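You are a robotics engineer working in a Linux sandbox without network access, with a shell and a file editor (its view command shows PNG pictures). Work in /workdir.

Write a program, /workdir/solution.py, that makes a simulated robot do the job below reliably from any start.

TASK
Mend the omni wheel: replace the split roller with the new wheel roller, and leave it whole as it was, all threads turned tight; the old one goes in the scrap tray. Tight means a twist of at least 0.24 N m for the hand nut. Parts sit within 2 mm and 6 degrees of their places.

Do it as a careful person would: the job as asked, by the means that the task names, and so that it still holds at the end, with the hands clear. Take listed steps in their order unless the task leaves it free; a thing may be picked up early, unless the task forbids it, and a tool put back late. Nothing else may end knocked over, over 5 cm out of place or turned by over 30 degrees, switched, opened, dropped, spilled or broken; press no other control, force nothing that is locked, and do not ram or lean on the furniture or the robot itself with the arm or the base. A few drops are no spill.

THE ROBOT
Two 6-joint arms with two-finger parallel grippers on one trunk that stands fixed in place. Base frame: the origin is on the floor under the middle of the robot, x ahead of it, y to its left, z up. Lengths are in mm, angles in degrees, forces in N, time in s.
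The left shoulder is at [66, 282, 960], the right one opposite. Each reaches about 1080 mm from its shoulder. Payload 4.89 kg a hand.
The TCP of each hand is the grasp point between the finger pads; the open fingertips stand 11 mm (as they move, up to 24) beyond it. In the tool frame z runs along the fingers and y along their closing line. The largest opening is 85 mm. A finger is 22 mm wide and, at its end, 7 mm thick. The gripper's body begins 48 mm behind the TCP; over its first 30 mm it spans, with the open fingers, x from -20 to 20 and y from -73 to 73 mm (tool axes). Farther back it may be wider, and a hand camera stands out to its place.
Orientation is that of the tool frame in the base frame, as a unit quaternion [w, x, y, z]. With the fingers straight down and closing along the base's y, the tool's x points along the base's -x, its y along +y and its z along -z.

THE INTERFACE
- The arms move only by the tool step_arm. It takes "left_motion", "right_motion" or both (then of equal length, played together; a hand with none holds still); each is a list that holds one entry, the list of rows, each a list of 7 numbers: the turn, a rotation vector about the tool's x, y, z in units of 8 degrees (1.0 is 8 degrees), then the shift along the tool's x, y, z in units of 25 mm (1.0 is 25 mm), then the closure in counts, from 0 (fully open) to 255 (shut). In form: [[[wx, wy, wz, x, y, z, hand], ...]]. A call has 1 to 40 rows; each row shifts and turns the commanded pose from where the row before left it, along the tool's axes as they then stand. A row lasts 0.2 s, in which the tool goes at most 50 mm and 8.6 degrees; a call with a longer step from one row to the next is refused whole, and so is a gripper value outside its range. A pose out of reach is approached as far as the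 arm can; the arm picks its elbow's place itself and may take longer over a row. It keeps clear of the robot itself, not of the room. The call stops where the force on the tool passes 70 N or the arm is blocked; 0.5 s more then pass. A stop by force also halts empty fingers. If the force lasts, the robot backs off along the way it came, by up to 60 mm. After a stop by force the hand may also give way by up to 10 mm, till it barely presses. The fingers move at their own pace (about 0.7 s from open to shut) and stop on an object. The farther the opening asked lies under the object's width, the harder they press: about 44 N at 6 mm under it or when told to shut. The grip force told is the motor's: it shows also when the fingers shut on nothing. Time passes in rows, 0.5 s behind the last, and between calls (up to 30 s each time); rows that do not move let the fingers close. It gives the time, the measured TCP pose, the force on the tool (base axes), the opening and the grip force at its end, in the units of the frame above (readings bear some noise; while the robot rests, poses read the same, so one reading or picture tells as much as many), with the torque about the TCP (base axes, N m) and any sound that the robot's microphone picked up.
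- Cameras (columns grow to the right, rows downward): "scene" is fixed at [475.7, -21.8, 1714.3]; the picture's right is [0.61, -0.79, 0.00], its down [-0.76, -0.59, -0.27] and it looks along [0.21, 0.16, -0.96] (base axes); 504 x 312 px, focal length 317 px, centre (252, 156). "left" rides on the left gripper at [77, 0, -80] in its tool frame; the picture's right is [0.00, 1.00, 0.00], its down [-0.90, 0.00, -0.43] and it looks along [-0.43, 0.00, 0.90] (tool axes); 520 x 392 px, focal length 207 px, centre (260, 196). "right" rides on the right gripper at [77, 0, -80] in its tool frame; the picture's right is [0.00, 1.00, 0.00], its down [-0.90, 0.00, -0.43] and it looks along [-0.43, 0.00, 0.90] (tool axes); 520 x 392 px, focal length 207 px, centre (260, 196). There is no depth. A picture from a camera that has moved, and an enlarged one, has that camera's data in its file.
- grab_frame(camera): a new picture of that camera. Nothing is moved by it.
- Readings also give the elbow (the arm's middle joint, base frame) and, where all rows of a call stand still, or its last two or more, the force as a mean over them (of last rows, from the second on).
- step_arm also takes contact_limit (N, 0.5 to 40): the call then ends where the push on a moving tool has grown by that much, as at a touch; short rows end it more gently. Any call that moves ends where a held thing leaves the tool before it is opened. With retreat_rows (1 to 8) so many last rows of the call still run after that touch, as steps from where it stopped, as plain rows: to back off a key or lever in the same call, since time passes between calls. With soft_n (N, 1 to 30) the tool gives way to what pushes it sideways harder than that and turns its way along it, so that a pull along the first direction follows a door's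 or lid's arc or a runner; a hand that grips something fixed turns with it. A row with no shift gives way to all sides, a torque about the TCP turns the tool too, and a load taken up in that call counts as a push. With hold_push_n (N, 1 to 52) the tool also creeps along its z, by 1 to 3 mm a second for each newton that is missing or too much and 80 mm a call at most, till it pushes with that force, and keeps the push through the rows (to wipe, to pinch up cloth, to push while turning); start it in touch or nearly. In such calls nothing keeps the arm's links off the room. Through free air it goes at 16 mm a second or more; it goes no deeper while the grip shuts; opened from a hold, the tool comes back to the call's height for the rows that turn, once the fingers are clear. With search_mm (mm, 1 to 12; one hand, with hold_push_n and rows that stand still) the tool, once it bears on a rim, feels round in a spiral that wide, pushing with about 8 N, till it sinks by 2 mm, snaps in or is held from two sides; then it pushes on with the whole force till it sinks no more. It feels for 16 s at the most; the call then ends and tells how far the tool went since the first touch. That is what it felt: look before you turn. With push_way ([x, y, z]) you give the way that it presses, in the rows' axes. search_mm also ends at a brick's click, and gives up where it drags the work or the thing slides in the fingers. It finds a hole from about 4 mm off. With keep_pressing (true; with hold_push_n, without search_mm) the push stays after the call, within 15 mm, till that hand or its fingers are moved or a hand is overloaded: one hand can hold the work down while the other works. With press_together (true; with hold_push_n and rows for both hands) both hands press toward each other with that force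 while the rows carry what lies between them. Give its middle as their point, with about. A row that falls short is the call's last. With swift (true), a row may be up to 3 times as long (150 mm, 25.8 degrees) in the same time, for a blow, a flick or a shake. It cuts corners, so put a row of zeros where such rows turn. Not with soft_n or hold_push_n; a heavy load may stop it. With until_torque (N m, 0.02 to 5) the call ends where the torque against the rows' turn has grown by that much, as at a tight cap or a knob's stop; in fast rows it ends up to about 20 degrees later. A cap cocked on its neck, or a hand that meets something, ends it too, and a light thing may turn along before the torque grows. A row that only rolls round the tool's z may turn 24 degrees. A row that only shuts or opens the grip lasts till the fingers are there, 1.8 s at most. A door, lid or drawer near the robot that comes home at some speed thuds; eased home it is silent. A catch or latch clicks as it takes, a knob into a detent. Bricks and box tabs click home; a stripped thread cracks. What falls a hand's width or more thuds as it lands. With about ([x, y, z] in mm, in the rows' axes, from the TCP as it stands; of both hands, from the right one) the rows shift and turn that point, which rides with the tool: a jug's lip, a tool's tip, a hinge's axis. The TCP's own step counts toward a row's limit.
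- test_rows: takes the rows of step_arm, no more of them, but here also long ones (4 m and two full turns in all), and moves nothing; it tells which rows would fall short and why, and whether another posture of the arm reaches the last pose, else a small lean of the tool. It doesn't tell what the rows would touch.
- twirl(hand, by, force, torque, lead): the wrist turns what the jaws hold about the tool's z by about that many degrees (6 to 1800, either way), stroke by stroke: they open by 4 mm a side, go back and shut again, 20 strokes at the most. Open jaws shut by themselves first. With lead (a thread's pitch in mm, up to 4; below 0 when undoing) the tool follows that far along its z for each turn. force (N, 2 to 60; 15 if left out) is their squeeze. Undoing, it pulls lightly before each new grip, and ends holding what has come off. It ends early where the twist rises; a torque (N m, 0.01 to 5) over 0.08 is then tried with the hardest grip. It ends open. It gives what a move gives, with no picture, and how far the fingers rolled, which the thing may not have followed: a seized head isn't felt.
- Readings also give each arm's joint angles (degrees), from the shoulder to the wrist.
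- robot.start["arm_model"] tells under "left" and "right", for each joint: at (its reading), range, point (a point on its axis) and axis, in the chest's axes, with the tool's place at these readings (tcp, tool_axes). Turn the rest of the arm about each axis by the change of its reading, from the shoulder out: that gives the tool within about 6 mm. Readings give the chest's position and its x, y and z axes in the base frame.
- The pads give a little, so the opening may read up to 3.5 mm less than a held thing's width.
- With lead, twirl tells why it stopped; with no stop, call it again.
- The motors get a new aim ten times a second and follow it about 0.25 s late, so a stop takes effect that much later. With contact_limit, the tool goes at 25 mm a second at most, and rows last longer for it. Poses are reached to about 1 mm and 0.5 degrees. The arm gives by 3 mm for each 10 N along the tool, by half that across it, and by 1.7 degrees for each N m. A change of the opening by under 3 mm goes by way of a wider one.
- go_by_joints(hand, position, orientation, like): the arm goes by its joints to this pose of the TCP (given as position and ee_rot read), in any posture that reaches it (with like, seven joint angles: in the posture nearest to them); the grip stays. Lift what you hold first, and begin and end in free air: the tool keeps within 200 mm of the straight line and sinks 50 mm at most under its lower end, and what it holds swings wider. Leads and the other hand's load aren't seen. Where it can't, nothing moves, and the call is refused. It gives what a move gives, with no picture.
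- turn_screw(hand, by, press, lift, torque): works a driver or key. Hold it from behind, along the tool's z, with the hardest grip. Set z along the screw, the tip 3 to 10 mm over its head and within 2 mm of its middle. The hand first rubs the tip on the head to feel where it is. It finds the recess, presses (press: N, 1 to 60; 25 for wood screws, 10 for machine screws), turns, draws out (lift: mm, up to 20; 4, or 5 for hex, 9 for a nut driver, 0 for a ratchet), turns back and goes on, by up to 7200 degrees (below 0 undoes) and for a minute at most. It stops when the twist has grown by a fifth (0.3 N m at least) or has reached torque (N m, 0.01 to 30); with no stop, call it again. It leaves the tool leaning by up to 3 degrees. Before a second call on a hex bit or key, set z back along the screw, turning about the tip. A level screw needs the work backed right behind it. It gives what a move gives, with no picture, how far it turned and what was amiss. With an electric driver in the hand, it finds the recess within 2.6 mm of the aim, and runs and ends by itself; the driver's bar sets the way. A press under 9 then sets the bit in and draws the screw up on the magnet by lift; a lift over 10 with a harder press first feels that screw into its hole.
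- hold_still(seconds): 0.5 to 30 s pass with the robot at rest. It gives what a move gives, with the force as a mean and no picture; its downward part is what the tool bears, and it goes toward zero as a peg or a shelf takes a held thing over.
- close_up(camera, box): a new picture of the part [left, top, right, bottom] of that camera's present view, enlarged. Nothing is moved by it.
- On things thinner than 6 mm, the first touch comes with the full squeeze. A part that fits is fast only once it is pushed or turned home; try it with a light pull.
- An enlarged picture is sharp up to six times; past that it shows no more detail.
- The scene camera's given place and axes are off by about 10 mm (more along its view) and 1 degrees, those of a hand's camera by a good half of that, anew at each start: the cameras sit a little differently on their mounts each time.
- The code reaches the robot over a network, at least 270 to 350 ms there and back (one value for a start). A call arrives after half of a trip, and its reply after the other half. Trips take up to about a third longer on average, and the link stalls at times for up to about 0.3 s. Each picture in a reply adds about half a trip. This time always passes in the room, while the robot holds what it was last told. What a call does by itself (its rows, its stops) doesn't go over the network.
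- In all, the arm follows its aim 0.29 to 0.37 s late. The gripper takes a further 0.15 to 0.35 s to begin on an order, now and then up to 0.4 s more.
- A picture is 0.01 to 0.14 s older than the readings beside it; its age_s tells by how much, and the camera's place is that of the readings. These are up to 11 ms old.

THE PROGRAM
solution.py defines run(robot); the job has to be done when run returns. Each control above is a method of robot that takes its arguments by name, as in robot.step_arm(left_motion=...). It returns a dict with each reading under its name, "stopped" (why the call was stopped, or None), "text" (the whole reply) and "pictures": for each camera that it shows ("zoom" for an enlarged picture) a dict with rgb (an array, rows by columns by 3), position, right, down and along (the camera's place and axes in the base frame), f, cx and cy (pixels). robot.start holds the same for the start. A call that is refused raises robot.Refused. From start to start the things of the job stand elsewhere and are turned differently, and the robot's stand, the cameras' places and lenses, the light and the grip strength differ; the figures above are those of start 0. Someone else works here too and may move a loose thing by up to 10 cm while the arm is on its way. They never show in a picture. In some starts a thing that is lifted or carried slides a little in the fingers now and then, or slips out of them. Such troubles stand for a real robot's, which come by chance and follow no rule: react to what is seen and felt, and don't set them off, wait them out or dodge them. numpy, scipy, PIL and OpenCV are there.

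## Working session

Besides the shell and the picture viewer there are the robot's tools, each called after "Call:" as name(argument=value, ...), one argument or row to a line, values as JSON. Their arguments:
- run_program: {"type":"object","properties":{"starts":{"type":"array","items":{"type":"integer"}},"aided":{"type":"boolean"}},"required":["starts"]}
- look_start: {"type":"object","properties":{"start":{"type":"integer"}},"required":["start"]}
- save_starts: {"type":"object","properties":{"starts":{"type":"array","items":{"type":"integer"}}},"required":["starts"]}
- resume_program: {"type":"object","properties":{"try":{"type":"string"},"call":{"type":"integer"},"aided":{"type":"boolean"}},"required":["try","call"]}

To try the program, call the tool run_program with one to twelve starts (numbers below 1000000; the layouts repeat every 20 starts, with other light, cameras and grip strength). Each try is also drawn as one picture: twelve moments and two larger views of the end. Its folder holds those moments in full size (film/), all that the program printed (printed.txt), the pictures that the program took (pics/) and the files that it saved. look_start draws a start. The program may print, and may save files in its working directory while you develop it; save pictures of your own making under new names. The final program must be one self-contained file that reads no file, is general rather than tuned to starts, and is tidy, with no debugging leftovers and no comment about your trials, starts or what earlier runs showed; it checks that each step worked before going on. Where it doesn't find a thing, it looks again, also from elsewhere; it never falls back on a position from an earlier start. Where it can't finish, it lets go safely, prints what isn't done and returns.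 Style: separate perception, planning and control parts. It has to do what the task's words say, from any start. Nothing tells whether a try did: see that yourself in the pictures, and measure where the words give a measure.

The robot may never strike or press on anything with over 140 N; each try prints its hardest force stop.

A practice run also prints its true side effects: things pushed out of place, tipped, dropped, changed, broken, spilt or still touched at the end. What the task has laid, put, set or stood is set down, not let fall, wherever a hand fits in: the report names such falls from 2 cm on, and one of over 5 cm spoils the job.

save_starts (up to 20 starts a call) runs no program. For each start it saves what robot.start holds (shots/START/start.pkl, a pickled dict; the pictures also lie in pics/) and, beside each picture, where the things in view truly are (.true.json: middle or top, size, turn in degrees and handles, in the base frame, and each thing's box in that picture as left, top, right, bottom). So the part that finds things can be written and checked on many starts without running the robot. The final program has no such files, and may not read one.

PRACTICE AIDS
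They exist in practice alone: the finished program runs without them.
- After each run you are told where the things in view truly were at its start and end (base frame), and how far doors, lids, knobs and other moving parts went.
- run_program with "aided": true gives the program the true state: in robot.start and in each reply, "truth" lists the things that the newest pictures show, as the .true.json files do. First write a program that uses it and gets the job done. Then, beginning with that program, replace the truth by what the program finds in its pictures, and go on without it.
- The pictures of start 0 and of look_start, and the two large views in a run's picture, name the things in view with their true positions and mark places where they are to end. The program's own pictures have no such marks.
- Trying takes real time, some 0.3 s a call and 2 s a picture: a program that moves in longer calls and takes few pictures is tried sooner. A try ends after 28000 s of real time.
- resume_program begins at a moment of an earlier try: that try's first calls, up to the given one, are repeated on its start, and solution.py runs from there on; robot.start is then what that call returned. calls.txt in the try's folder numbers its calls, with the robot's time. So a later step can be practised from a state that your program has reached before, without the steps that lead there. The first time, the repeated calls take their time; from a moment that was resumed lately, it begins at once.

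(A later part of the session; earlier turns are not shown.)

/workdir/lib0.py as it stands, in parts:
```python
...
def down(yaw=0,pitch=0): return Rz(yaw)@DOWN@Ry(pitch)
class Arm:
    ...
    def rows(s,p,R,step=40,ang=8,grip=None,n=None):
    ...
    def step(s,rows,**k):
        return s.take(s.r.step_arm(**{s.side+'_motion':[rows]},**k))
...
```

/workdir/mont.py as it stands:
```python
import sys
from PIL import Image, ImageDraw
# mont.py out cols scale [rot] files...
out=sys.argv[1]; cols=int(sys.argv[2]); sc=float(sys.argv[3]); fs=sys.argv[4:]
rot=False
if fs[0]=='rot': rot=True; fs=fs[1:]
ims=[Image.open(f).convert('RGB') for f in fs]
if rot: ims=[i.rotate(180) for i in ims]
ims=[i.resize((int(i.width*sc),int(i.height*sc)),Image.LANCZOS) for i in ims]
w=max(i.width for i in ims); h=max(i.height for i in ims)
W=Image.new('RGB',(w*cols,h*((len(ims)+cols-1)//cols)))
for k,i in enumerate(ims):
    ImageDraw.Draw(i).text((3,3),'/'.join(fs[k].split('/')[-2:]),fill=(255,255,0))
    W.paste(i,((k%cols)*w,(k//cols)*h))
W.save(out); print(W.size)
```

```bash
cd /workdir; cut -c1-190 runs/003_start1/printed.txt; cd runs/003_start1;  python3 ../../mont.py ../../v/a.png 3 2 rot leaf2.png leaf1.png leaf0.png;  python3 ../../mont.py ../../v/b.png 3 1 g50.png g100.png g150.png g200.png g230.png g255.png
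```

```text
[leaf] t=3.0 p=[758.1 -80.6 960.7] e=[  0.19 -24.8  -54.01] F=[0.4, 0.1, -0.1] T=[0.0, 0.0, 0.04] w=85.2 g=0.0 stop=None
[above] t=7.6 p=[684.8  13.7 900. ] e=[ -0.38  -0.28 -45.18] F=[0.1, -0.1, 0.5] T=[-0.01, 0.02, 0.03] w=85.2 g=0.0 stop=None
[zero] t=8.9 p=[684.9  13.6 900. ] e=[ -0.27  -0.24 -45.18] F=[0.5, -0.3, -0.5] T=[-0.02, 0.05, 0.0] w=85.2 g=0.1 stop=None
[zero] t=10.1 p=[684.9  13.6 900.1] e=[ -0.27  -0.24 -45.18] F=[0.0, -0.1, -0.2] T=[0.03, 0.05, -0.02] w=85.2 g=0.1 stop=None
[hold] t=11.9 p=[684.9  13.6 900. ] e=[ -0.27  -0.24 -45.18] F=[0.0, -0.6, 0.8] T=[0.0, -0.01, 0.02] w=85.2 g=0.4 stop=None
[above] t=13.1 p=[687.6  14.7 899. ] e=[  0.06   0.15 -44.82] F=[-0.1, 0.2, -0.9] T=[0.0, -0.04, -0.04] w=85.2 g=0.0 stop=None
[above] t=14.4 p=[686.1  14.3 900.1] e=[ 1.100e-01  4.000e-02 -4.518e+01] F=[-0.3, -0.3, -1.0] T=[0.01, 0.02, 0.01] w=85.2 g=0.1 stop=None
[g50] t=16.0 p=[686.2  14.3 900. ] e=[ 1.100e-01  4.000e-02 -4.518e+01] F=[-0.4, 0.6, -0.3] T=[0.01, 0.0, 0.03] w=68.5 g=0.1 stop=None
[g100] t=18.4 p=[686.2  14.3 900. ] e=[ 1.100e-01  4.000e-02 -4.518e+01] F=[-1.1, 0.5, -0.1] T=[0.01, -0.02, 0.0] w=52.2 g=0.0 stop=None
[g150] t=20.7 p=[686.2  14.3 900. ] e=[ 1.100e-01  4.000e-02 -4.518e+01] F=[0.5, -0.2, 0.9] T=[-0.01, 0.03, 0.01] w=35.2 g=0.1 stop=None
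[g200] t=23.0 p=[686.2  14.3 900. ] e=[ 1.100e-01  4.000e-02 -4.518e+01] F=[0.2, -0.2, 0.2] T=[0.0, 0.0, -0.03] w=18.3 g=0.2 stop=None
[g230] t=25.0 p=[686.2  14.3 900. ] e=[ 1.100e-01  4.000e-02 -4.518e+01] F=[0.6, 0.1, 0.7] T=[0.02, 0.0, 0.01] w=8.7 g=0.1 stop=None
[g255] t=27.1 p=[686.2  14.3 900.1] e=[ 1.100e-01  4.000e-02 -4.518e+01] F=[0.2, -0.9, -0.2] T=[0.02, -0.02, 0.0] w=0.2 g=32.6 stop=None
[above] t=28.9 p=[685.1  12.7 866.2] e=[ -0.27  -0.24 -44.77] F=[0.2, 0.3, 0.5] T=[0.01, 0.04, 0.04] w=0.2 g=31.7 stop=None
stopped stopped in row 12 (left hand): the force on the tool changed by as much as was asked; the commanded pose now lies on the row's line, as far along as the tool got
[touch cap] t=32.1 p=[687.7  15.  855.2] e=[ 1.100e-01  4.000e-02 -4.467e+01] F=[-0.1, -0.2, 0.7] T=[0.0, -0.01, 0.02] w=0.2 g=32.2 stop=stopped in row 12 (left hand): the force on the tool 
[hold] t=34.0 p=[687.7  14.9 855.2] e=[ 1.100e-01  4.000e-02 -4.467e+01] F=[-0.8, -0.6, 0.1] T=[-0.03, -0.03, -0.01] w=0.2 g=32.5 stop=None
[above] t=35.4 p=[685.   13.6 900.9] e=[ 1.100e-01  4.000e-02 -4.518e+01] F=[-0.4, 0.8, -0.6] T=[0.02, 0.03, 0.0] w=0.2 g=31.9 stop=None
[above] t=37.3 p=[585.3 115.5 900.5] e=[-1.100e-01 -4.000e-02 -4.528e+01] F=[0.7, -0.6, 0.3] T=[0.01, 0.0, 0.05] w=0.2 g=32.2 stop=None
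[above] t=39.1 p=[586.6 114.1 774.6] e=[ 4.000e-02 -1.100e-01 -4.477e+01] F=[-0.8, 0.8, 0.0] T=[-0.01, 0.02, -0.01] w=0.2 g=32.2 stop=None
stopped stopped in row 12 (left hand): the force on the tool changed by as much as was asked; the commanded pose now lies on the row's line, as far along as the tool got
[touch table] t=42.4 p=[587.1 112.6 763.9] e=[ 4.000e-02 -1.100e-01 -4.477e+01] F=[0.0, -0.1, 0.8] T=[0.02, 0.01, 0.02] w=0.2 g=32.2 stop=stopped in row 12 (left hand): the force on the tool
[hold] t=44.2 p=[587.1 112.6 763.9] e=[-2.000e-02 -2.600e-01 -4.477e+01] F=[-0.7, 0.1, 0.6] T=[0.0, 0.01, 0.02] w=0.2 g=32.2 stop=None
[above] t=46.1 p=[586.5 114.  775.2] e=[ -0.24   0.27 -45.28] F=[-0.2, -0.1, 0.0] T=[-0.01, -0.03, -0.03] w=28.0 g=0.1 stop=None
stopped stopped in row 13 (left hand): the force on the tool changed by as much as was asked; the commanded pose now lies on the row's line, as far along as the tool got
[touch table] t=51.2 p=[586.9 113.8 764. ] e=[ -0.24   0.27 -45.28] F=[0.8, 0.2, 0.3] T=[0.01, 0.01, 0.01] w=28.0 g=0.2 stop=stopped in row 13 (left hand): the force on the tool changed by a
[hold] t=53.1 p=[586.9 113.8 764. ] e=[ -0.24   0.27 -45.28] F=[-0.5, -0.5, 1.0] T=[-0.03, 0.0, -0.01] w=28.0 g=0.0 stop=None
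[above] t=55.0 p=[586.  113.  774.1] e=[-2.000e-02 -2.600e-01 -4.477e+01] F=[0.8, -0.4, -0.1] T=[0.01, 0.04, -0.03] w=57.1 g=0.0 stop=None
stopped stopped in row 18 (left hand): the force on the tool changed by as much as was asked; the commanded pose now lies on the row's line, as far along as the tool got
[touch table] t=61.1 p=[586.1 114.  759.5] e=[-2.000e-02 -2.600e-01 -4.477e+01] F=[-0.3, -0.8, 0.7] T=[0.01, 0.01, 0.06] w=57.1 g=0.1 stop=stopped in row 18 (left hand): the force on the too
[hold] t=62.9 p=[586.1 113.9 759.5] e=[-2.000e-02 -2.600e-01 -4.477e+01] F=[0.6, 0.8, 0.1] T=[-0.03, 0.03, -0.03] w=57.1 g=0.0 stop=None
[above] t=64.8 p=[585.6 114.2 774.6] e=[  0.33   0.39 -45.28] F=[0.1, -0.1, -0.8] T=[0.03, 0.02, 0.0] w=84.7 g=0.0 stop=None
stopped stopped in row 27 (left hand): the force on the tool changed by as much as was asked; the commanded pose now lies on the row's line, as far along as the tool got
[touch table] t=72.6 p=[586.  113.9 751. ] e=[-4.000e-02  1.100e-01 -4.477e+01] F=[-1.1, 0.4, 0.3] T=[0.01, -0.04, 0.01] w=84.7 g=0.3 stop=stopped in row 27 (left hand): the force on the too
[hold] t=74.4 p=[586.1 113.9 751.1] e=[-4.000e-02  1.100e-01 -4.477e+01] F=[-0.5, 0.2, 0.5] T=[-0.02, 0.01, -0.01] w=84.7 g=0.2 stop=None
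[above] t=76.2 p=[585.6 115.6 900.9] e=[  0.13  -0.32 -45.28] F=[-0.6, -0.6, -0.5] T=[-0.01, -0.04, 0.0] w=84.7 g=0.0 stop=None
(3120, 784)
(1560, 784)
```

View /workdir/v/a.png

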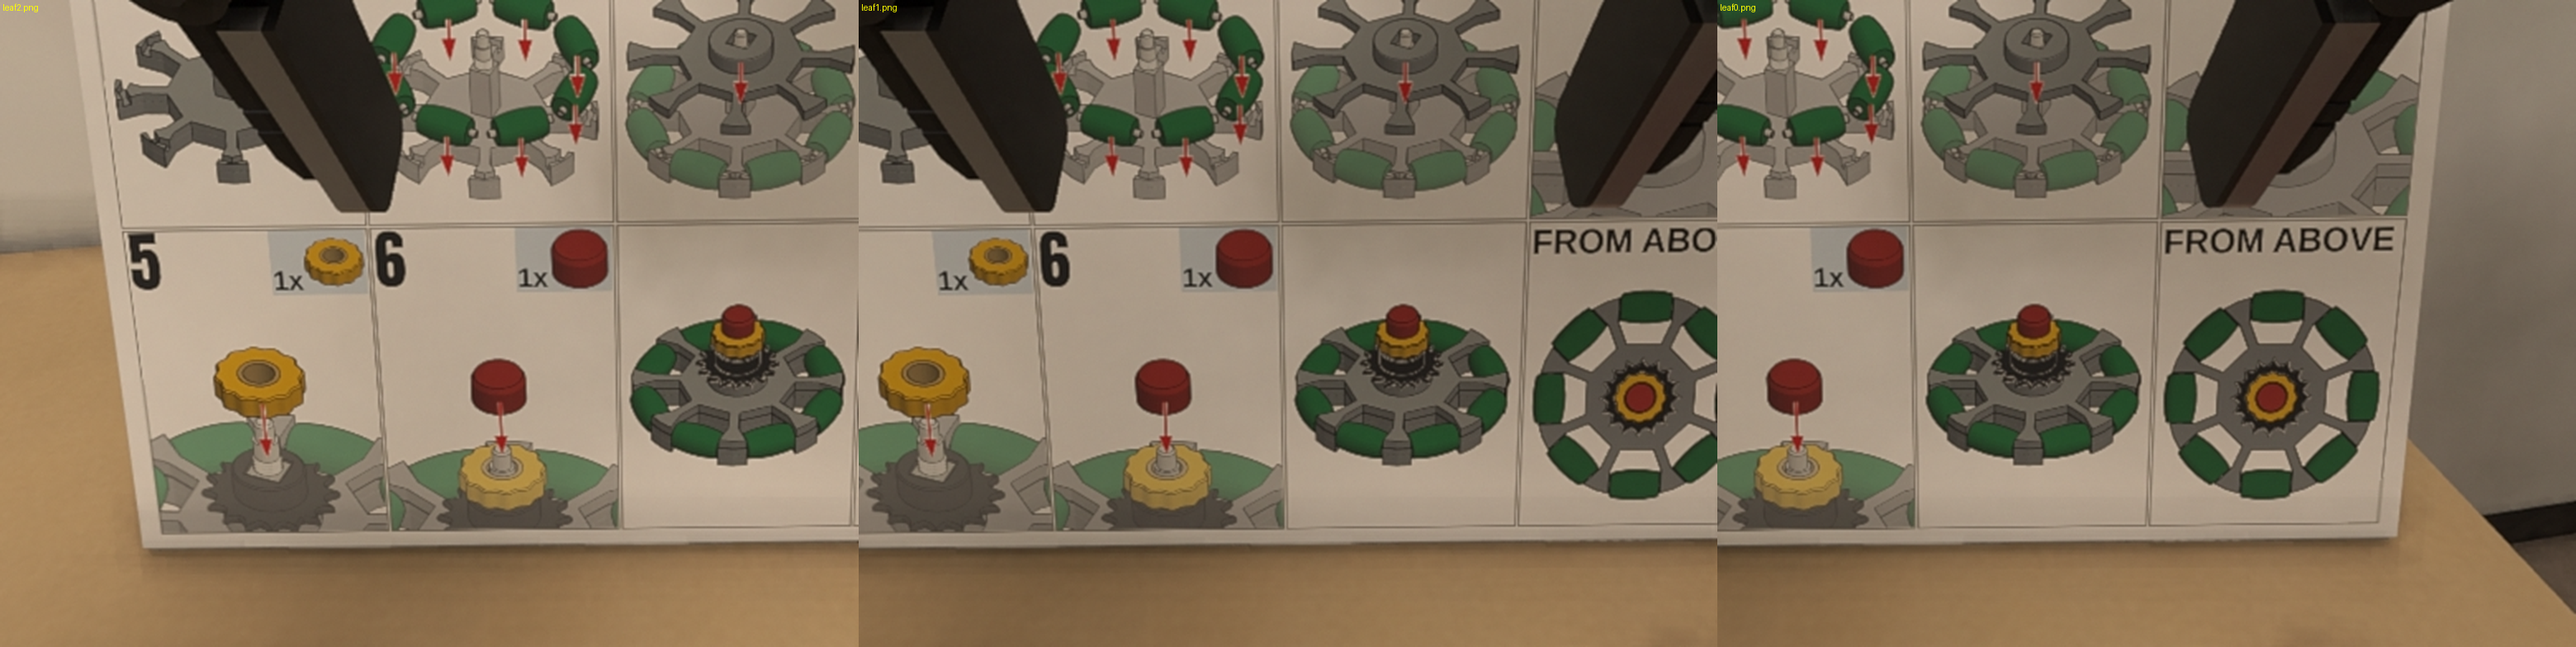

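View /workdir/v/b.png

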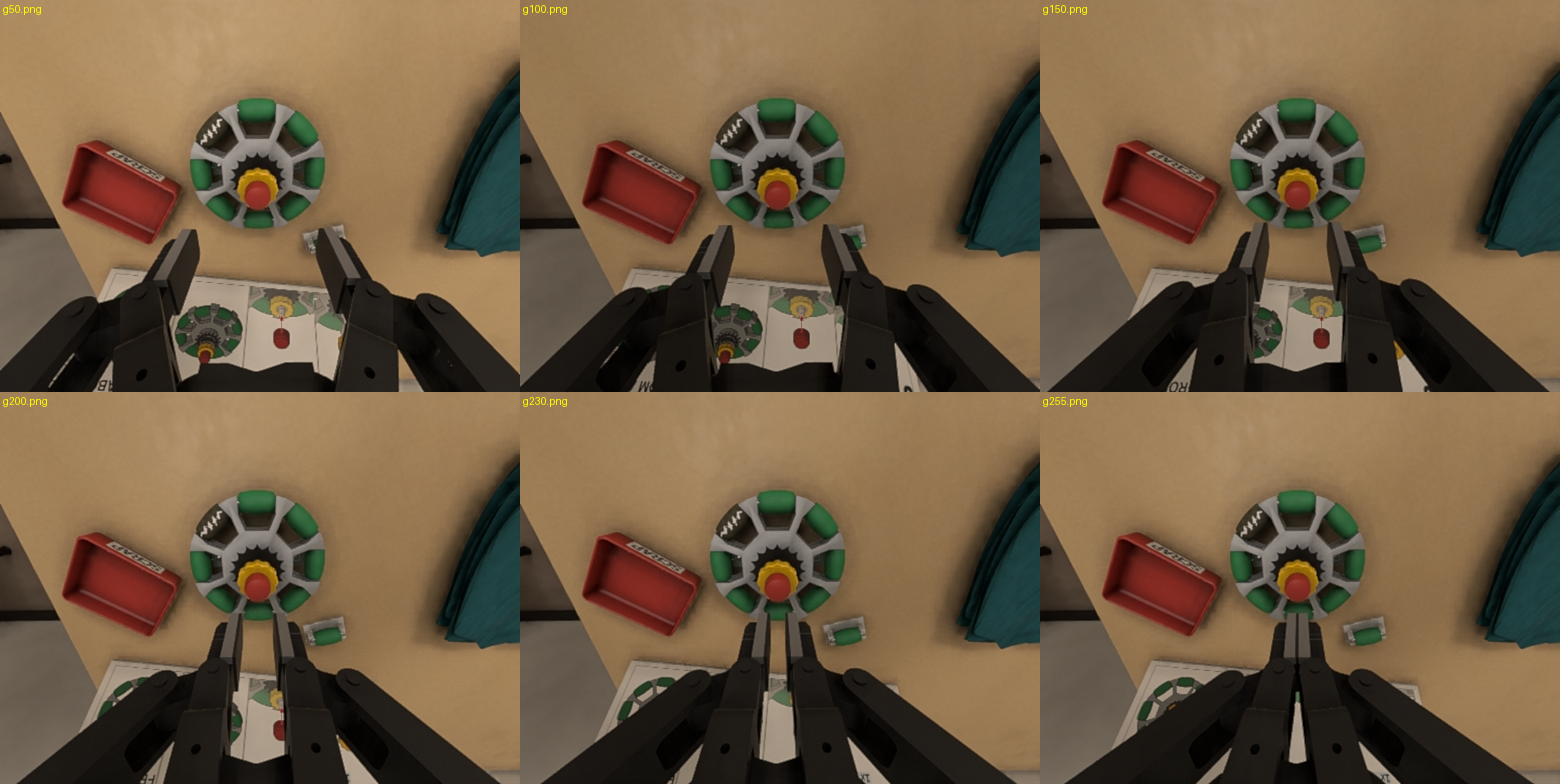

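```bash
cd /workdir; cat > main.py <<'E'
def run(robot):
    a=Arm(robot,'left')
    C=np.array([686,14,0.])
    cp,cR=a.p.copy(),a.R.copy()
    log=[]
    def go(p,R,tag,pic=True,**k):
        nonlocal cp,cR
        a.p,a.R=cp,cR
        a.step(a.rows(p,R,**k))
        cp,cR=np.array(p,float),R
        e=Rot.from_matrix(a.R@R.T).as_rotvec(degrees=True)
        print(tag,(cp-C).round(1),'err',(a.p-cp).round(1),e.round(2),a.o['left_joint angles'])
        if pic:
            o=robot.close_up(camera='left',box=[173,110,347,240]); log.append((cp,cR,a.p,a.R,o['pictures']['zoom']))
    R=down(-45)
    go(C+[0,0,900],R,'a')
    for d in [(1,0,0),(2,0,0),(3,0,0),(2,0,0),(1,0,0),(0,0,0),(0,1,0),(0,2,0),(0,1,0),(0,0,0),(0,0,-5),(0,0,-10),(0,0,-15),(0,0,-10),(0,0,0),(0.2,0,0),(0.4,0,0),(0.2,0,0),(0,0,0),(0,0,-5),(0.3,0,-10),(0.6,0,-15),(0.3,0,-20),(0,0,-25)]:
        go(C+[0,0,900]+d,R,'b')
    for k in range(3):
        go(C+[50,50,950],R,'far',pic=False)
        go(C+[0,0,950],R,'up',pic=False)
        go(C+[0,0,900],R,'c')
        go(C+[0,0,880],R,'c',step=3)
    pickle.dump(log,open('log.pkl','wb'))
E
cat lib0.py main.py > solution.py
```

```text
(no output)
```

Call:
run_program(
  starts=[1],
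)

```text
start 1: the program ran to its end; ended at 69 s after 68 calls; force stops 0; side effects: none; picture: runs/004_start1/film.png
truly, at the start (base frame, mm): wheel roller middle [642.0, -30.0, 764.0], turned -45.0 degrees; wheel roller middle [686.0, -48.0, 764.0], turned 0.0 degrees; wheel roller middle [730.0, -30.0, 764.0], turned 45.0 degrees; wheel roller middle [748.0, 14.0, 764.0], turned 90.0 degrees; wheel roller middle [730.0, 58.0, 764.0], turned 135.0 degrees; wheel roller middle [686.0, 76.0, 764.0], turned 180.0 degrees; wheel roller middle [642.0, 58.0, 764.0], turned -135.0 degrees; wheel roller middle [827.0, 3.0, 757.0], turned -120.0 degrees; wheel cover middle [686.0, 14.0, 776.0], turned -135.0 degrees; drive sprocket middle [686.0, 14.0, 793.0], turned -135.0 degrees; hand nut middle [686.0, 14.0, 808.0], turned -135.0 degrees; hub cap middle [686.0, 14.0, 824.0], turned -135.0 degrees; split roller middle [624.0, 14.0, 764.0], turned -90.0 degrees; omni scrap top [595.0, -122.0, 744.0], turned -169.0 degrees; wheel leaflet middle [866.0, -207.0, 873.0], turned -144.0 degrees; wheel hub middle [686.0, 14.0, 789.0], turned -135.0 degrees
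truly, at the end (base frame, mm): wheel roller middle [642.0, -30.0, 764.0], turned -45.0 degrees; wheel roller middle [686.0, -48.0, 764.0], turned 0.0 degrees; wheel roller middle [730.0, -30.0, 764.0], turned 45.0 degrees; wheel roller middle [748.0, 14.0, 764.0], turned 90.0 degrees; wheel roller middle [730.0, 58.0, 764.0], turned 135.0 degrees; wheel roller middle [686.0, 76.0, 764.0], turned 180.0 degrees; wheel roller middle [642.0, 58.0, 764.0], turned -135.0 degrees; wheel roller middle [827.0, 3.0, 757.0], turned -120.0 degrees; wheel cover middle [686.0, 14.0, 776.0], turned -135.0 degrees; drive sprocket middle [686.0, 14.0, 793.0], turned -135.0 degrees; hand nut middle [686.0, 14.0, 808.0], turned -135.0 degrees; hub cap middle [686.0, 14.0, 824.0], turned -135.0 degrees; split roller middle [624.0, 14.0, 764.0], turned -90.0 degrees; omni scrap top [595.0, -122.0, 744.0], turned -169.0 degrees; wheel hub middle [686.0, 14.0, 789.0], turned -135.0 degrees; roller cradle middle [828.0, 3.0, 749.0], turned -120.0 degrees
-0.15  0.23] [22.7, 40.2, 0.0, 73.5, 113.9, 90.1, -22.2]
b [  0.   0. 890.] err [0.2 1.1 0.8] [ 0.02 -0.26  0.23] [22.6, 39.8, 0.0, 73.3, 113.4, 90.1, -22.3]
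b [  0.   0. 900.] err [-1.2  0.3 -0.1] [ 0.02 -0.26  0.23] [22.7, 39.2, 0.0, 72.9, 112.3, 90.1, -22.2]
b [2.e-01 0.e+00 9.e+02] err [-1.4  0.3 -0.1] [ 0.06 -0.15  0.23] [22.7, 39.2, 0.0, 72.9, 112.3, 90.1, -22.2]
b [4.e-01 0.e+00 9.e+02] err [ 0.1 -0.2  0.1] [ 0.06 -0.15  0.23] [22.7, 39.5, 0.0, 72.4, 112.1, 90.1, -22.2]
b [2.e-01 0.e+00 9.e+02] err [ 0.3 -0.2  0.2] [ 0.06 -0.15  0.23] [22.7, 39.5, 0.0, 72.4, 112.1, 90.1, -22.2]
b [  0.   0. 900.] err [-0.5 -0.1  0.2] [ 0.02 -0.26  0.23] [22.7, 39.3, 0.0, 72.7, 112.2, 90.1, -22.2]
b [  0.   0. 895.] err [-0.6 -0.1  1. ] [ 0.06 -0.15  0.23] [22.7, 39.6, 0.0, 72.9, 112.7, 90.1, -22.2]
b [3.0e-01 0.0e+00 8.9e+02] err [ 0.  -0.2  0.2] [ 0.06 -0.15  0.23] [22.7, 40.0, 0.0, 73.1, 113.3, 90.1, -22.2]
b [6.00e-01 0.00e+00 8.85e+02] err [-0.4 -0.1  0.3] [ 0.06 -0.15  0.23] [22.7, 40.2, 0.0, 73.4, 113.9, 90.1, -22.2]
b [3.0e-01 0.0e+00 8.8e+02] err [ 0.1 -0.2  0.2] [ 0.02 -0.26  0.23] [22.7, 40.5, 0.0, 73.7, 114.5, 90.1, -22.2]
b [  0.   0. 875.] err [-0.8  0.  -0.3] [ 0.06 -0.15  0.23] [22.7, 40.7, 0.0, 74.3, 115.2, 90.1, -22.2]
far [ 50.  50. 950.] err [-2.1 -0.7  1.5] [-0.09 -0.21  0.08] [17.8, 39.4, 0.0, 64.7, 104.3, 90.0, -27.1]
up [  0.   0. 950.] err [ 0.9 -1.  -0.8] [ 0.08 -0.41  0.23] [22.7, 37.3, 0.0, 68.6, 106.2, 90.2, -22.1]
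c [  0.   0. 900.] err [ 0.2 -1.3  0.1] [ 0.06 -0.15  0.08] [22.7, 39.5, 0.0, 72.4, 112.0, 90.1, -22.1]
c [  0.   0. 880.] err [0.4 0.  0.7] [ 0.02 -0.26  0.23] [22.6, 40.5, 0.0, 73.7, 114.4, 90.1, -22.2]
far [ 50.  50. 950.] err [ 0.9  1.4 -2. ] [-0.04 -0.11  0.08] [17.5, 39.8, 0.0, 64.5, 104.5, 90.0, -27.3]
up [  0.   0. 950.] err [-1.2 -1.7 -2. ] [ 0.08 -0.41  0.23] [22.8, 37.1, 0.0, 69.1, 106.5, 90.2, -22.0]
c [  0.   0. 900.] err [-0.7  1.3 -1.4] [ 0.06 -0.15  0.23] [22.6, 39.3, 0.0, 73.0, 112.5, 90.1, -22.3]
c [  0.   0. 880.] err [ 0.6 -1.1 -1. ] [ 0.02 -0.26  0.08] [22.7, 40.7, 0.0, 73.7, 114.6, 90.1, -22.1]
far [ 50.  50. 950.] err [-0.1 -1.9 -1.5] [ 0.06 -0.15  0.08] [17.8, 39.8, 0.0, 64.4, 104.4, 90.0, -27.0]
up [  0.   0. 950.] err [ 1.1 -2.2 -1. ] [ 0.12 -0.3   0.18] [22.8, 37.4, 0.0, 68.4, 106.1, 90.2, -22.0]
c [  0.   0. 900.] err [ 0.4 -1.3  1.2] [ 0.06 -0.15  0.08] [22.7, 39.5, 0.0, 72.2, 111.9, 90.1, -22.1]
c [  0.   0. 880.] err [ 0.3 -0.6 -1.7] [ 0.02 -0.26  0.23] [22.7, 40.7, 0.0, 73.8, 114.7, 90.1, -22.2]
```

```bash
cd /workdir; cat > an1.py <<'E'
import pickle,numpy as np,cv2
np.set_printoptions(suppress=True,precision=2,linewidth=200)
log=pickle.load(open('runs/004_start1/log.pkl','rb'))
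def bp(p,u,v,z):
    d=p['along']+p['right']*(u-p['cx'])/p['f']+p['down']*(v-p['cy'])/p['f']
    return p['position']+d*(z-p['position'][2])/d[2]
for cp,cR,p,R,pic in log:
    im=pic['rgb'].astype(float); r,g,b=im.transpose(2,0,1)
    m=((g>r*1.25)&(g>b*1.15)).astype(np.uint8)
    m2=((r>g*2.0)&(r>b*2)).astype(np.uint8)
    n,l,st,c=cv2.connectedComponentsWithStats(m2)
    k=1+np.argmax(st[1:,4]); 
    X=bp(pic,*c[k],824)
    print(cp-[686,14,0],'err',p-cp,'cam-tcp',R.T@(pic['position']-p),'cap',X[:2],pic['along'].round(4)*1000,pic['right'].round(4)*1000, st[k,4])
print(pic['f'],pic['cx'],pic['cy'],pic['rgb'].shape)
E
python3 an1.py
```

```text
[  0.   0. 900.] err [-3.3 -1.9  0.6] cam-tcp [ 76.21  -0.32 -79.98] cap [682.86  14.45] [ 309.1 -303.2 -901.4] [705.7 708.5   3.7] 5354
[  1.   0. 900.] err [-2.8 -1.2  0.6] cam-tcp [ 76.42  -0.2  -79.78] cap [682.67  14.49] [ 309.4 -303.3 -901.3] [705.2 709.    3.5] 5370
[  2.   0. 900.] err [-1.5 -0.2  0.5] cam-tcp [ 76.49   0.02 -80.18] cap [682.86  14.6 ] [ 309.2 -303.1 -901.4] [705.3 708.9   3.5] 5380
[  3.   0. 900.] err [-1.  -0.7  0.8] cam-tcp [ 76.14  -0.2  -79.78] cap [682.81  14.36] [ 309.2 -303.1 -901.4] [705.1 709.1   3.4] 5419
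[  2.   0. 900.] err [ 0.2 -0.8  0.9] cam-tcp [ 76.35  -0.27 -79.78] cap [682.79  14.38] [ 309.4 -303.2 -901.3] [705.1 709.1   3.5] 5405
[  1.   0. 900.] err [-0.8 -0.2  0.6] cam-tcp [ 76.42  -0.13 -79.93] cap [682.58  14.59] [ 309.3 -303.1 -901.3] [705.1 709.1   3.5] 5357
[  0.   0. 900.] err [-0.5 -0.8  0. ] cam-tcp [ 77.06  -0.41 -79.59] cap [682.76  14.68] [ 309.5 -303.4 -901.2] [705.2 709.    3.5] 5419
[  0.   1. 900.] err [ 0.1 -0.9  0.6] cam-tcp [ 76.14  -0.2  -79.98] cap [682.84  14.48] [ 309.3 -303.1 -901.4] [705.2 709.    3.5] 5379
[  0.   2. 900.] err [-0.8 -0.7  0.6] cam-tcp [ 76.06   0.22 -80.22] cap [682.79  14.72] [ 309.5 -303.1 -901.4] [705.2 709.    3.7] 5353
[  0.   1. 900.] err [-0.8 -0.7  0.7] cam-tcp [ 76.28  -0.11 -79.88] cap [683.02  14.73] [ 309.3 -302.9 -901.4] [705.1 709.1   3.6] 5359
[  0.   0. 900.] err [-0.9  0.1 -0.3] cam-tcp [ 76.49   0.16 -79.98] cap [682.8   14.69] [ 309.1 -303.1 -901.5] [705.3 708.9   3.5] 5413
[  0.   0. 895.] err [-0.8  0.4  0. ] cam-tcp [ 76.07  -0.27 -79.68] cap [682.89  14.43] [ 309.1 -303.1 -901.4] [705.2 709.    3.4] 5710
[  0.   0. 890.] err [-0.9  0.3  0.2] cam-tcp [ 76.35  -0.13 -79.78] cap [682.79  14.65] [ 309.1 -303.  -901.5] [705.3 708.9   3.6] 6008
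[  0.   0. 885.] err [0.  0.1 0.8] cam-tcp [ 76.35  -0.41 -79.48] cap [682.92  14.54] [ 309.5 -303.1 -901.3] [705.1 709.1   3.8] 6337
[  0.   0. 890.] err [0.2 1.1 0.8] cam-tcp [ 75.99  -0.14 -79.92] cap [683.15  14.44] [ 309.5 -303.2 -901.3] [705.3 708.9   3.7] 5973
[  0.   0. 900.] err [-1.2  0.3 -0.1] cam-tcp [ 76.06  -0.2  -80.32] cap [682.65  14.46] [ 309.2 -303.2 -901.3] [705.3 708.9   3.5] 5379
[  0.2   0.  900. ] err [-1.4  0.3 -0.1] cam-tcp [ 76.21  -0.27 -80.08] cap [682.69  14.4 ] [ 309.1 -303.2 -901.4] [705.3 708.9   3.5] 5390
[  0.4   0.  900. ] err [ 0.1 -0.2  0.1] cam-tcp [ 76.14  -0.34 -79.98] cap [682.72  14.37] [ 309.3 -303.3 -901.3] [705.3 708.9   3.5] 5420
[  0.2   0.  900. ] err [ 0.3 -0.2  0.2] cam-tcp [ 76.14  -0.34 -79.98] cap [682.74  14.36] [ 309.4 -303.4 -901.3] [705.3 708.9   3.5] 5412
[  0.   0. 900.] err [-0.5 -0.1  0.2] cam-tcp [ 76.28   0.01 -80.12] cap [682.67  14.61] [ 309.5 -303.1 -901.3] [705.2 709.    3.7] 5371
[  0.   0. 895.] err [-0.6 -0.1  1. ] cam-tcp [ 76.28   0.23 -80.28] cap [682.94  14.64] [ 309.4 -303.1 -901.4] [705.2 709.    3.7] 5630
[  0.3   0.  890. ] err [ 0.  -0.2  0.2] cam-tcp [ 76.28  -0.34 -79.88] cap [682.85  14.42] [ 309.  -303.  -901.5] [705.5 708.7   3.6] 6045
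[  0.6   0.  885. ] err [-0.4 -0.1  0.3] cam-tcp [ 76.21  -0.13 -79.98] cap [683.    14.52] [ 309.2 -303.3 -901.4] [705.2 709.    3.3] 6401
[  0.3   0.  880. ] err [ 0.1 -0.2  0.2] cam-tcp [ 76.28  -0.28 -79.83] cap [682.76  14.52] [ 309.1 -303.5 -901.3] [705.3 708.9   3.2] 6814
[  0.   0. 875.] err [-0.8  0.  -0.3] cam-tcp [ 76.28   0.09 -79.98] cap [683.13  14.63] [ 309.6 -303.  -901.3] [705.4 708.8   4. ] 7227
[  0.   0. 900.] err [ 0.2 -1.3  0.1] cam-tcp [ 76.63  -0.18 -80.28] cap [682.88  14.64] [ 309.6 -303.1 -901.2] [705.3 708.9   3.9] 5400
[  0.   0. 880.] err [0.4 0.  0.7] cam-tcp [ 75.99  -0.14 -79.92] cap [683.08  14.4 ] [ 309.3 -303.6 -901.2] [705.3 708.9   3.3] 6755
[  0.   0. 900.] err [-0.7  1.3 -1.4] cam-tcp [ 76.42   0.23 -79.88] cap [682.88  14.7 ] [ 309.5 -303.1 -901.2] [705.3 708.9   3.7] 5460
[  0.   0. 880.] err [ 0.6 -1.1 -1. ] cam-tcp [ 76.27  -0.05 -80.12] cap [683.15  14.54] [ 309.4 -303.1 -901.3] [705.1 709.1   3.6] 6897
[  0.   0. 900.] err [ 0.4 -1.3  1.2] cam-tcp [ 76.07  -0.33 -79.48] cap [682.81  14.61] [ 309.  -303.  -901.5] [705.2 709.    3.5] 5369
[  0.   0. 880.] err [ 0.3 -0.6 -1.7] cam-tcp [ 76.21  -0.2  -80.33] cap [682.94  14.52] [ 309.4 -303.3 -901.3] [705.3 708.9   3.6] 6940
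619.8 260.0 258.8 (392, 520, 3)
```

```bash
cd /workdir; cat > lib0.py <<'E'
import numpy as np, pickle, json
from scipy.spatial.transform import Rotation as Rot
from PIL import Image
np.set_printoptions(suppress=True,precision=2,linewidth=200)
def quat2R(q): return Rot.from_quat([q[1],q[2],q[3],q[0]]).as_matrix()
def Rz(d): return Rot.from_euler('z',d,degrees=True).as_matrix()
def Ry(d): return Rot.from_euler('y',d,degrees=True).as_matrix()
def Rx(d): return Rot.from_euler('x',d,degrees=True).as_matrix()
DOWN=np.diag([-1.,1.,-1.])
def down(yaw=0,pitch=0): return Rz(yaw)@DOWN@Ry(pitch)
def cnt(w): return float(np.clip((85.2-w)/85.0*255,0,255))
class Arm:
    def __init__(s,robot,side):
        s.r=robot; s.side=side; s.take(robot.start); s.sync()
        s.grip=255 if s.o[side+'_gripper_force']>3 else cnt(s.w)
    def take(s,o):
        s.o=o; s.p=np.array(o[s.side+'_position']); s.R=quat2R(o[s.side+'_ee_rot']); s.w=o[s.side+'_width']; s.F=np.array(o[s.side+'_ft_force']); return o
    def sync(s): s.cp=s.p.copy(); s.cR=s.R.copy()
    def rows(s,p,R,step=40,ang=8,n=None):
        rv=Rot.from_matrix(s.cR.T@R).as_rotvec(degrees=True)
        d=np.array(p,float)-s.cp
        n=n or max(1,int(np.ceil(max(np.linalg.norm(d)/step,np.linalg.norm(rv)/ang))))
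        Rc=s.cR.copy(); out=[]
        for i in range(n):
            out.append([*map(float,rv/n/8),*map(float,Rc.T@d/n/25),s.grip])
            Rc=Rc@Rot.from_rotvec(rv/n,degrees=True).as_matrix()
        return out
    def step(s,rows,**k):
        return s.take(s.r.step_arm(**{s.side+'_motion':[rows]},**k))
    def still(s,n=3,**k):
        return s.step([[0,0,0,0,0,0,s.grip]]*n,**k)
    def go(s,p,R=None,step=40,ang=8,w=None,K=0.4,**k):
        R=s.cR if R is None else R
        if w is not None: s.grip=cnt(w)
        rows=s.rows(p,R,step,ang)
        for i in range(0,len(rows),40):
            o=s.step(rows[i:i+40],**k)
            if o['stopped']: s.sync(); return o
        s.cp=np.array(p,float); s.cR=R
        if np.linalg.norm(s.F)<3:
            s.cp+=K*(s.p-s.cp); s.cR=R@Rot.from_rotvec(K*Rot.from_matrix(R.T@s.R).as_rotvec()).as_matrix()
        return o
    def hand(s,w):
        s.grip=cnt(w); return s.still(1)
    def pic(s,name,box=None):
        o=s.r.close_up(camera=s.side,box=box) if box else s.r.grab_frame(camera=s.side)
        save(name,list(o['pictures'].values())[0]); return o
def save(name,pic):
    Image.fromarray(pic['rgb']).save(name+'.png')
    pickle.dump(pic,open(name+'.pkl','wb'))
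def brief(a,tag=''):
    o=a.o; s=a.side
    extra=[l for l in o['text'].split('\n') if not l.startswith(('left_','right_','chest','time','right joints','left joints'))]
    e=Rot.from_matrix(a.R@DOWN.T).as_euler('xyz',degrees=True)
    print(f"[{tag}] t={o['time']} p={a.p} e={e.round(1)} F={o[s+'_ft_force']} T={o[s+'_ft_torque']} w={o[s+'_width']} g={o[s+'_gripper_force']}",*[x.replace('the force on the tool changed by as much as was asked; the commanded pose now lies on the row\'s line, as far along as the tool got','TOUCH') for x in extra])
def truth(o,*names):
    for t in o.get('truth',[]):
        if t['name'] in names: print('      ',t['name'],t.get('centre'),t['yaw'],t.get('tilt'),t.get('foot_top_z'))
E
cat > main.py <<'E'
def run(robot):
    a=Arm(robot,'left')
    C=np.array([686,14,0.]); R=down(-45); Z=[173,130,347,260]
    a.go(C+[0,0,900],R,w=36); brief(a,'above')
    a.go(C+[0,0,841],R,step=10); brief(a,'at cap')
    a.hand(0); brief(a,'grip'); a.still(4); brief(a,'grip')
    a.pic('cap_held',Z)
    for i in range(8):
        a.go(a.cp+[0,0,1.5],K=0); brief(a,'pull')
    a.go(C+[0,0,890],R); brief(a,'up'); truth(a.pic('cap_up',Z),'hub cap')
    P=C+[-20,150,0]
    a.go(P+[0,0,890],R); a.go(P+[0,0,775],R); 
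    a.go(P+[0,0,760],R,step=1,contact_limit=3); brief(a,'set')
    a.hand(36); a.go(P+[0,0,890],R); truth(a.pic('cap_set'),'hub cap')
    a.go(C+[0,0,890],R,w=50); a.pic('nut0',Z)
    a.go(C+[0,0,826],R,step=10); brief(a,'at nut')
    a.take(robot.twirl(hand='left',by=-360,force=30,lead=-2)); brief(a,'twirl'); truth(a.pic('nut1',Z),'hand nut')
E
cat lib0.py main.py > solution.py
```

```text
(no output)
```

Call:
run_program(
  starts=[1],
  aided=true,
)

```text
start 1: the program ran to its end; ended at 38 s after 26 calls; force stops 1, the hardest at 79 N; side effects: omni hub was pushed out of place; picture: runs/005_start1/film.png
truly, at the start (base frame, mm): wheel roller middle [642.0, -30.0, 764.0], turned -45.0 degrees; wheel roller middle [686.0, -48.0, 764.0], turned 0.0 degrees; wheel roller middle [730.0, -30.0, 764.0], turned 45.0 degrees; wheel roller middle [748.0, 14.0, 764.0], turned 90.0 degrees; wheel roller middle [730.0, 58.0, 764.0], turned 135.0 degrees; wheel roller middle [686.0, 76.0, 764.0], turned 180.0 degrees; wheel roller middle [642.0, 58.0, 764.0], turned -135.0 degrees; wheel roller middle [827.0, 3.0, 757.0], turned -120.0 degrees; wheel cover middle [686.0, 14.0, 776.0], turned -135.0 degrees; drive sprocket middle [686.0, 14.0, 793.0], turned -135.0 degrees; hand nut middle [686.0, 14.0, 808.0], turned -135.0 degrees; hub cap middle [686.0, 14.0, 824.0], turned -135.0 degrees; split roller middle [624.0, 14.0, 764.0], turned -90.0 degrees; omni scrap top [595.0, -122.0, 744.0], turned -169.0 degrees; wheel leaflet middle [866.0, -207.0, 873.0], turned -144.0 degrees; wheel hub middle [686.0, 14.0, 789.0], turned -135.0 degrees
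truly, at the end (base frame, mm): wheel roller middle [627.0, 119.0, 752.0], turned -45.0 degrees; wheel roller middle [672.0, 101.0, 752.0], turned 0.0 degrees; wheel roller middle [716.0, 120.0, 752.0], turned 46.0 degrees; wheel roller middle [733.0, 163.0, 752.0], turned 90.0 degrees; wheel roller middle [715.0, 207.0, 752.0], turned 135.0 degrees; wheel roller middle [671.0, 225.0, 752.0], turned -180.0 degrees; wheel roller middle [627.0, 207.0, 752.0], turned -135.0 degrees; wheel roller middle [827.0, 3.0, 757.0], turned -120.0 degrees; wheel cover middle [672.0, 163.0, 764.0], turned -135.0 degrees; drive sprocket middle [672.0, 163.0, 781.0], turned -135.0 degrees; hand nut middle [672.0, 163.0, 796.0], turned -135.0 degrees; hub cap middle [672.0, 163.0, 813.0], turned -135.0 degrees; split roller middle [609.0, 163.0, 752.0], turned -90.0 degrees; omni scrap top [595.0, -122.0, 744.0], turned -169.0 degrees; roller cradle middle [828.0, 3.0, 749.0], turned -120.0 degrees; wheel hub middle [672.0, 163.0, 777.0], turned -135.0 degrees
[above] t=2.6 p=[683.3  12.1 900.6] e=[  0.1   0.  -44.9] F=[0.4, 0.2, -0.1] T=[0.0, 0.0, 0.04] w=36.3 g=0.0
[at cap] t=4.8 p=[685.8  16.2 841.7] e=[  0.1  -0.2 -44.8] F=[-0.3, 0.7, 0.6] T=[0.0, 0.02, 0.01] w=36.3 g=0.0
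[grip] t=6.4 p=[685.5  15.3 841.4] e=[ -0.2  -0.2 -45.3] F=[-2.1, -2.0, -0.1] T=[-0.06, 0.02, 0.02] w=22.1 g=39.9
[grip] t=8.2 p=[685.5  15.4 841.5] e=[ -0.2  -0.2 -45.3] F=[-1.4, -1.7, 0.0] T=[-0.05, 0.05, 0.02] w=22.1 g=40.1
[pull] t=10.0 p=[685.8  15.4 841.6] e=[ -0.2  -0.1 -45.3] F=[-3.1, -2.2, 0.8] T=[-0.09, 0.09, -0.02] w=22.1 g=40.3
[pull] t=11.2 p=[685.4  15.5 843.1] e=[ -0.1  -0.1 -45.3] F=[-1.4, -2.1, -3.8] T=[-0.09, 0.07, -0.04] w=22.1 g=40.5
[pull] t=12.4 p=[685.8  14.8 843.7] e=[ -0.1  -0.  -45.3] F=[-1.9, 0.2, -4.8] T=[0.0, 0.16, 0.01] w=22.1 g=39.5
[pull] t=13.7 p=[686.5  14.8 845.4] e=[ -0.    0.1 -45.3] F=[-2.5, -0.2, -4.9] T=[0.02, 0.18, -0.01] w=22.1 g=39.8
[pull] t=15.1 p=[686.2  14.8 847.2] e=[ -0.1  -0.  -45.3] F=[-1.6, 0.9, -4.0] T=[0.05, 0.14, -0.02] w=22.1 g=39.8
[pull] t=16.2 p=[685.8  14.1 848.5] e=[  0.1   0.  -45.3] F=[0.1, 1.8, -3.9] T=[0.09, 0.04, -0.01] w=22.1 g=39.3
[pull] t=17.4 p=[686.   14.5 849.6] e=[  0.   -0.1 -45.3] F=[0.7, 0.1, -2.7] T=[0.03, 0.02, 0.03] w=22.1 g=39.9
[pull] t=18.7 p=[686.3  15.4 851.5] e=[  0.1  -0.2 -45.3] F=[0.2, -0.6, -3.6] T=[0.0, -0.03, -0.01] w=22.1 g=39.2
[up] t=19.8 p=[686.2  13.4 890.7] e=[  0.    0.  -45.3] F=[0.5, 0.1, -3.2] T=[0.0, 0.03, 0.01] w=22.1 g=40.1
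       hub cap [687.0, 13.0, 873.0] -135.0 1 [865.0, 880.0]
[set] t=25.7 p=[671.  163.7 828.5] e=[  0.1  -0.3 -45.3] F=[0.2, 0.2, 0.0] T=[0.02, 0.0, -0.02] w=22.1 g=40.5 stops so far: 1, the hardest at 79 N stopped in row 4 (left hand): TOUCH
       hub cap [672.0, 163.0, 813.0] -135.0 0 [806.0, 820.0]
[at nut] t=34.5 p=[684.6  14.  827. ] e=[ -0.1   0.2 -45.3] F=[0.6, 0.1, 0.1] T=[0.01, -0.02, -0.01] w=49.9 g=0.0 stops so far: 1, the hardest at 79 N
[twirl] t=37.7 p=[684.5  14.  827.1] e=[ -0.    0.1 -45.3] F=[0.2, -0.5, -0.5] T=[-0.01, 0.01, -0.03] w=0.0 g=32.5 stops so far: 1, the hardest at 79 N fingers rolled: 0.0 strokes: 0 stopped: the jaws are shut, and hold nothing
       hand nut [672.0, 163.0, 796.0] -135.0 0 [789.0, 803.0]
```

```bash
cd /workdir/runs/005_start1; python3 ../../mont.py ../../v/a.png 3 1.1 rot cap_held.png cap_up.png cap_set.png nut0.png nut1.png; python3 ../../mont.py ../../v/b.png 1 2.4 rot nut0.png
```

```text
(1716, 862)
(1248, 940)
```

View /workdir/v/a.png

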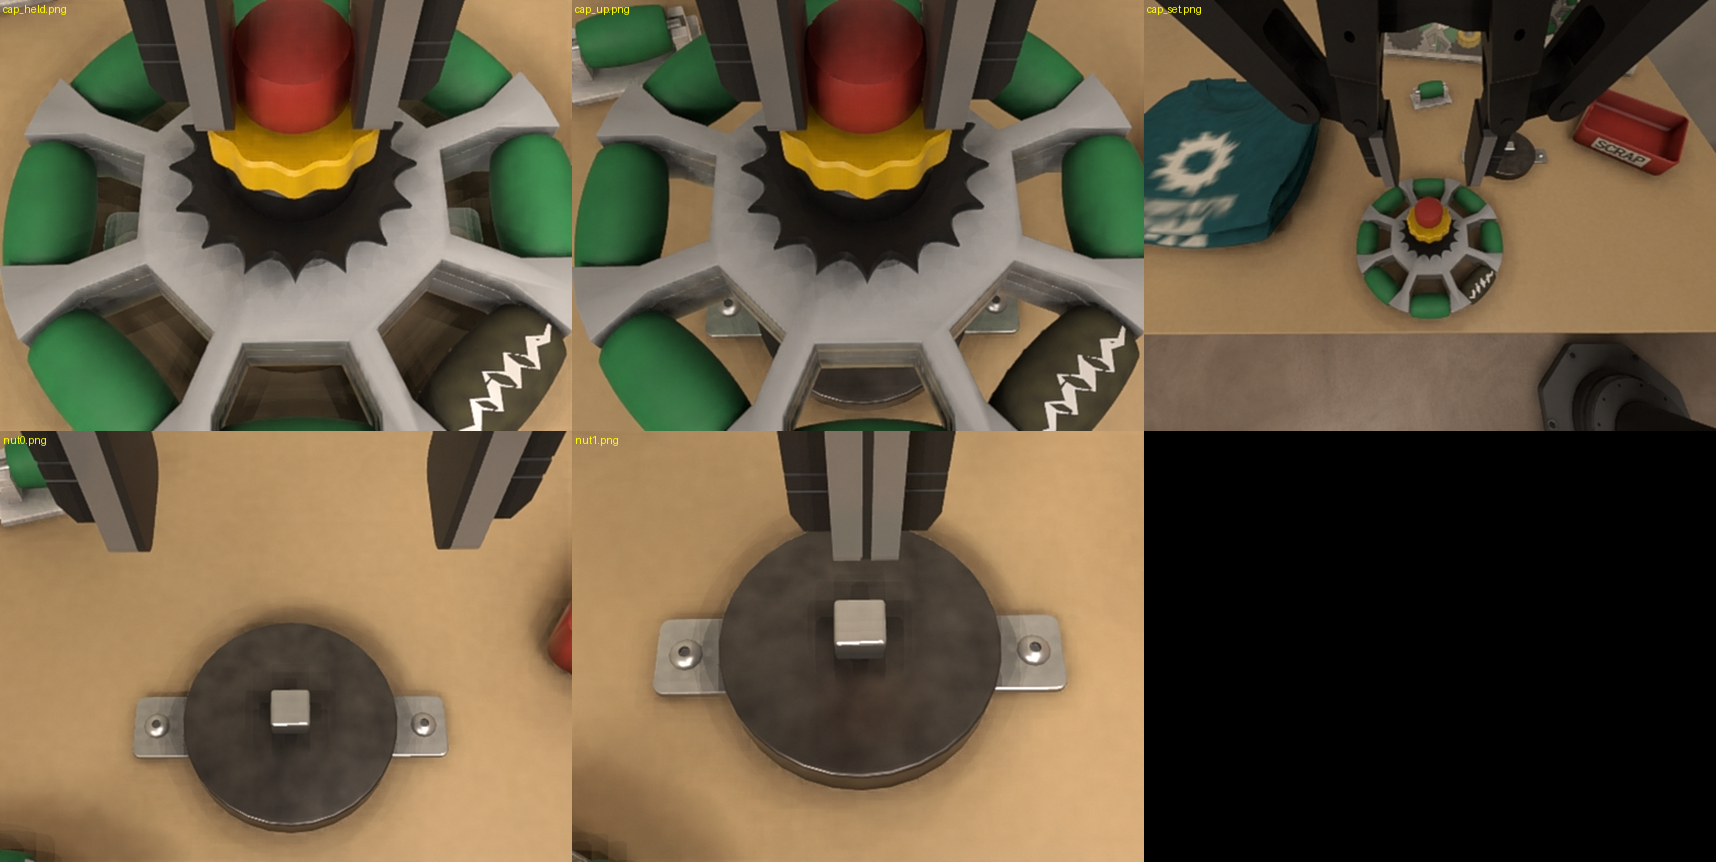

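```bash
cd /workdir; cat > main.py <<'E'
def run(robot):
    a=Arm(robot,'left')
    C=np.array([686,14,0.]); R=down(-45); Z=[173,130,347,260]
    for i in range(4):
        a.take(robot.twirl(hand='left',by=-360,force=20,lead=-1.5)); brief(a,'twirl'); truth(a.pic(f'cap{i}',Z),'hub cap','hand nut','wheel hub')
E
cat lib0.py main.py > solution.py; cat runs/005_start1/calls.txt | head -4
```

```text
1 2.6 s step_arm
2 4.8 s step_arm
3 6.4 s step_arm
4 8.2 s step_arm
```

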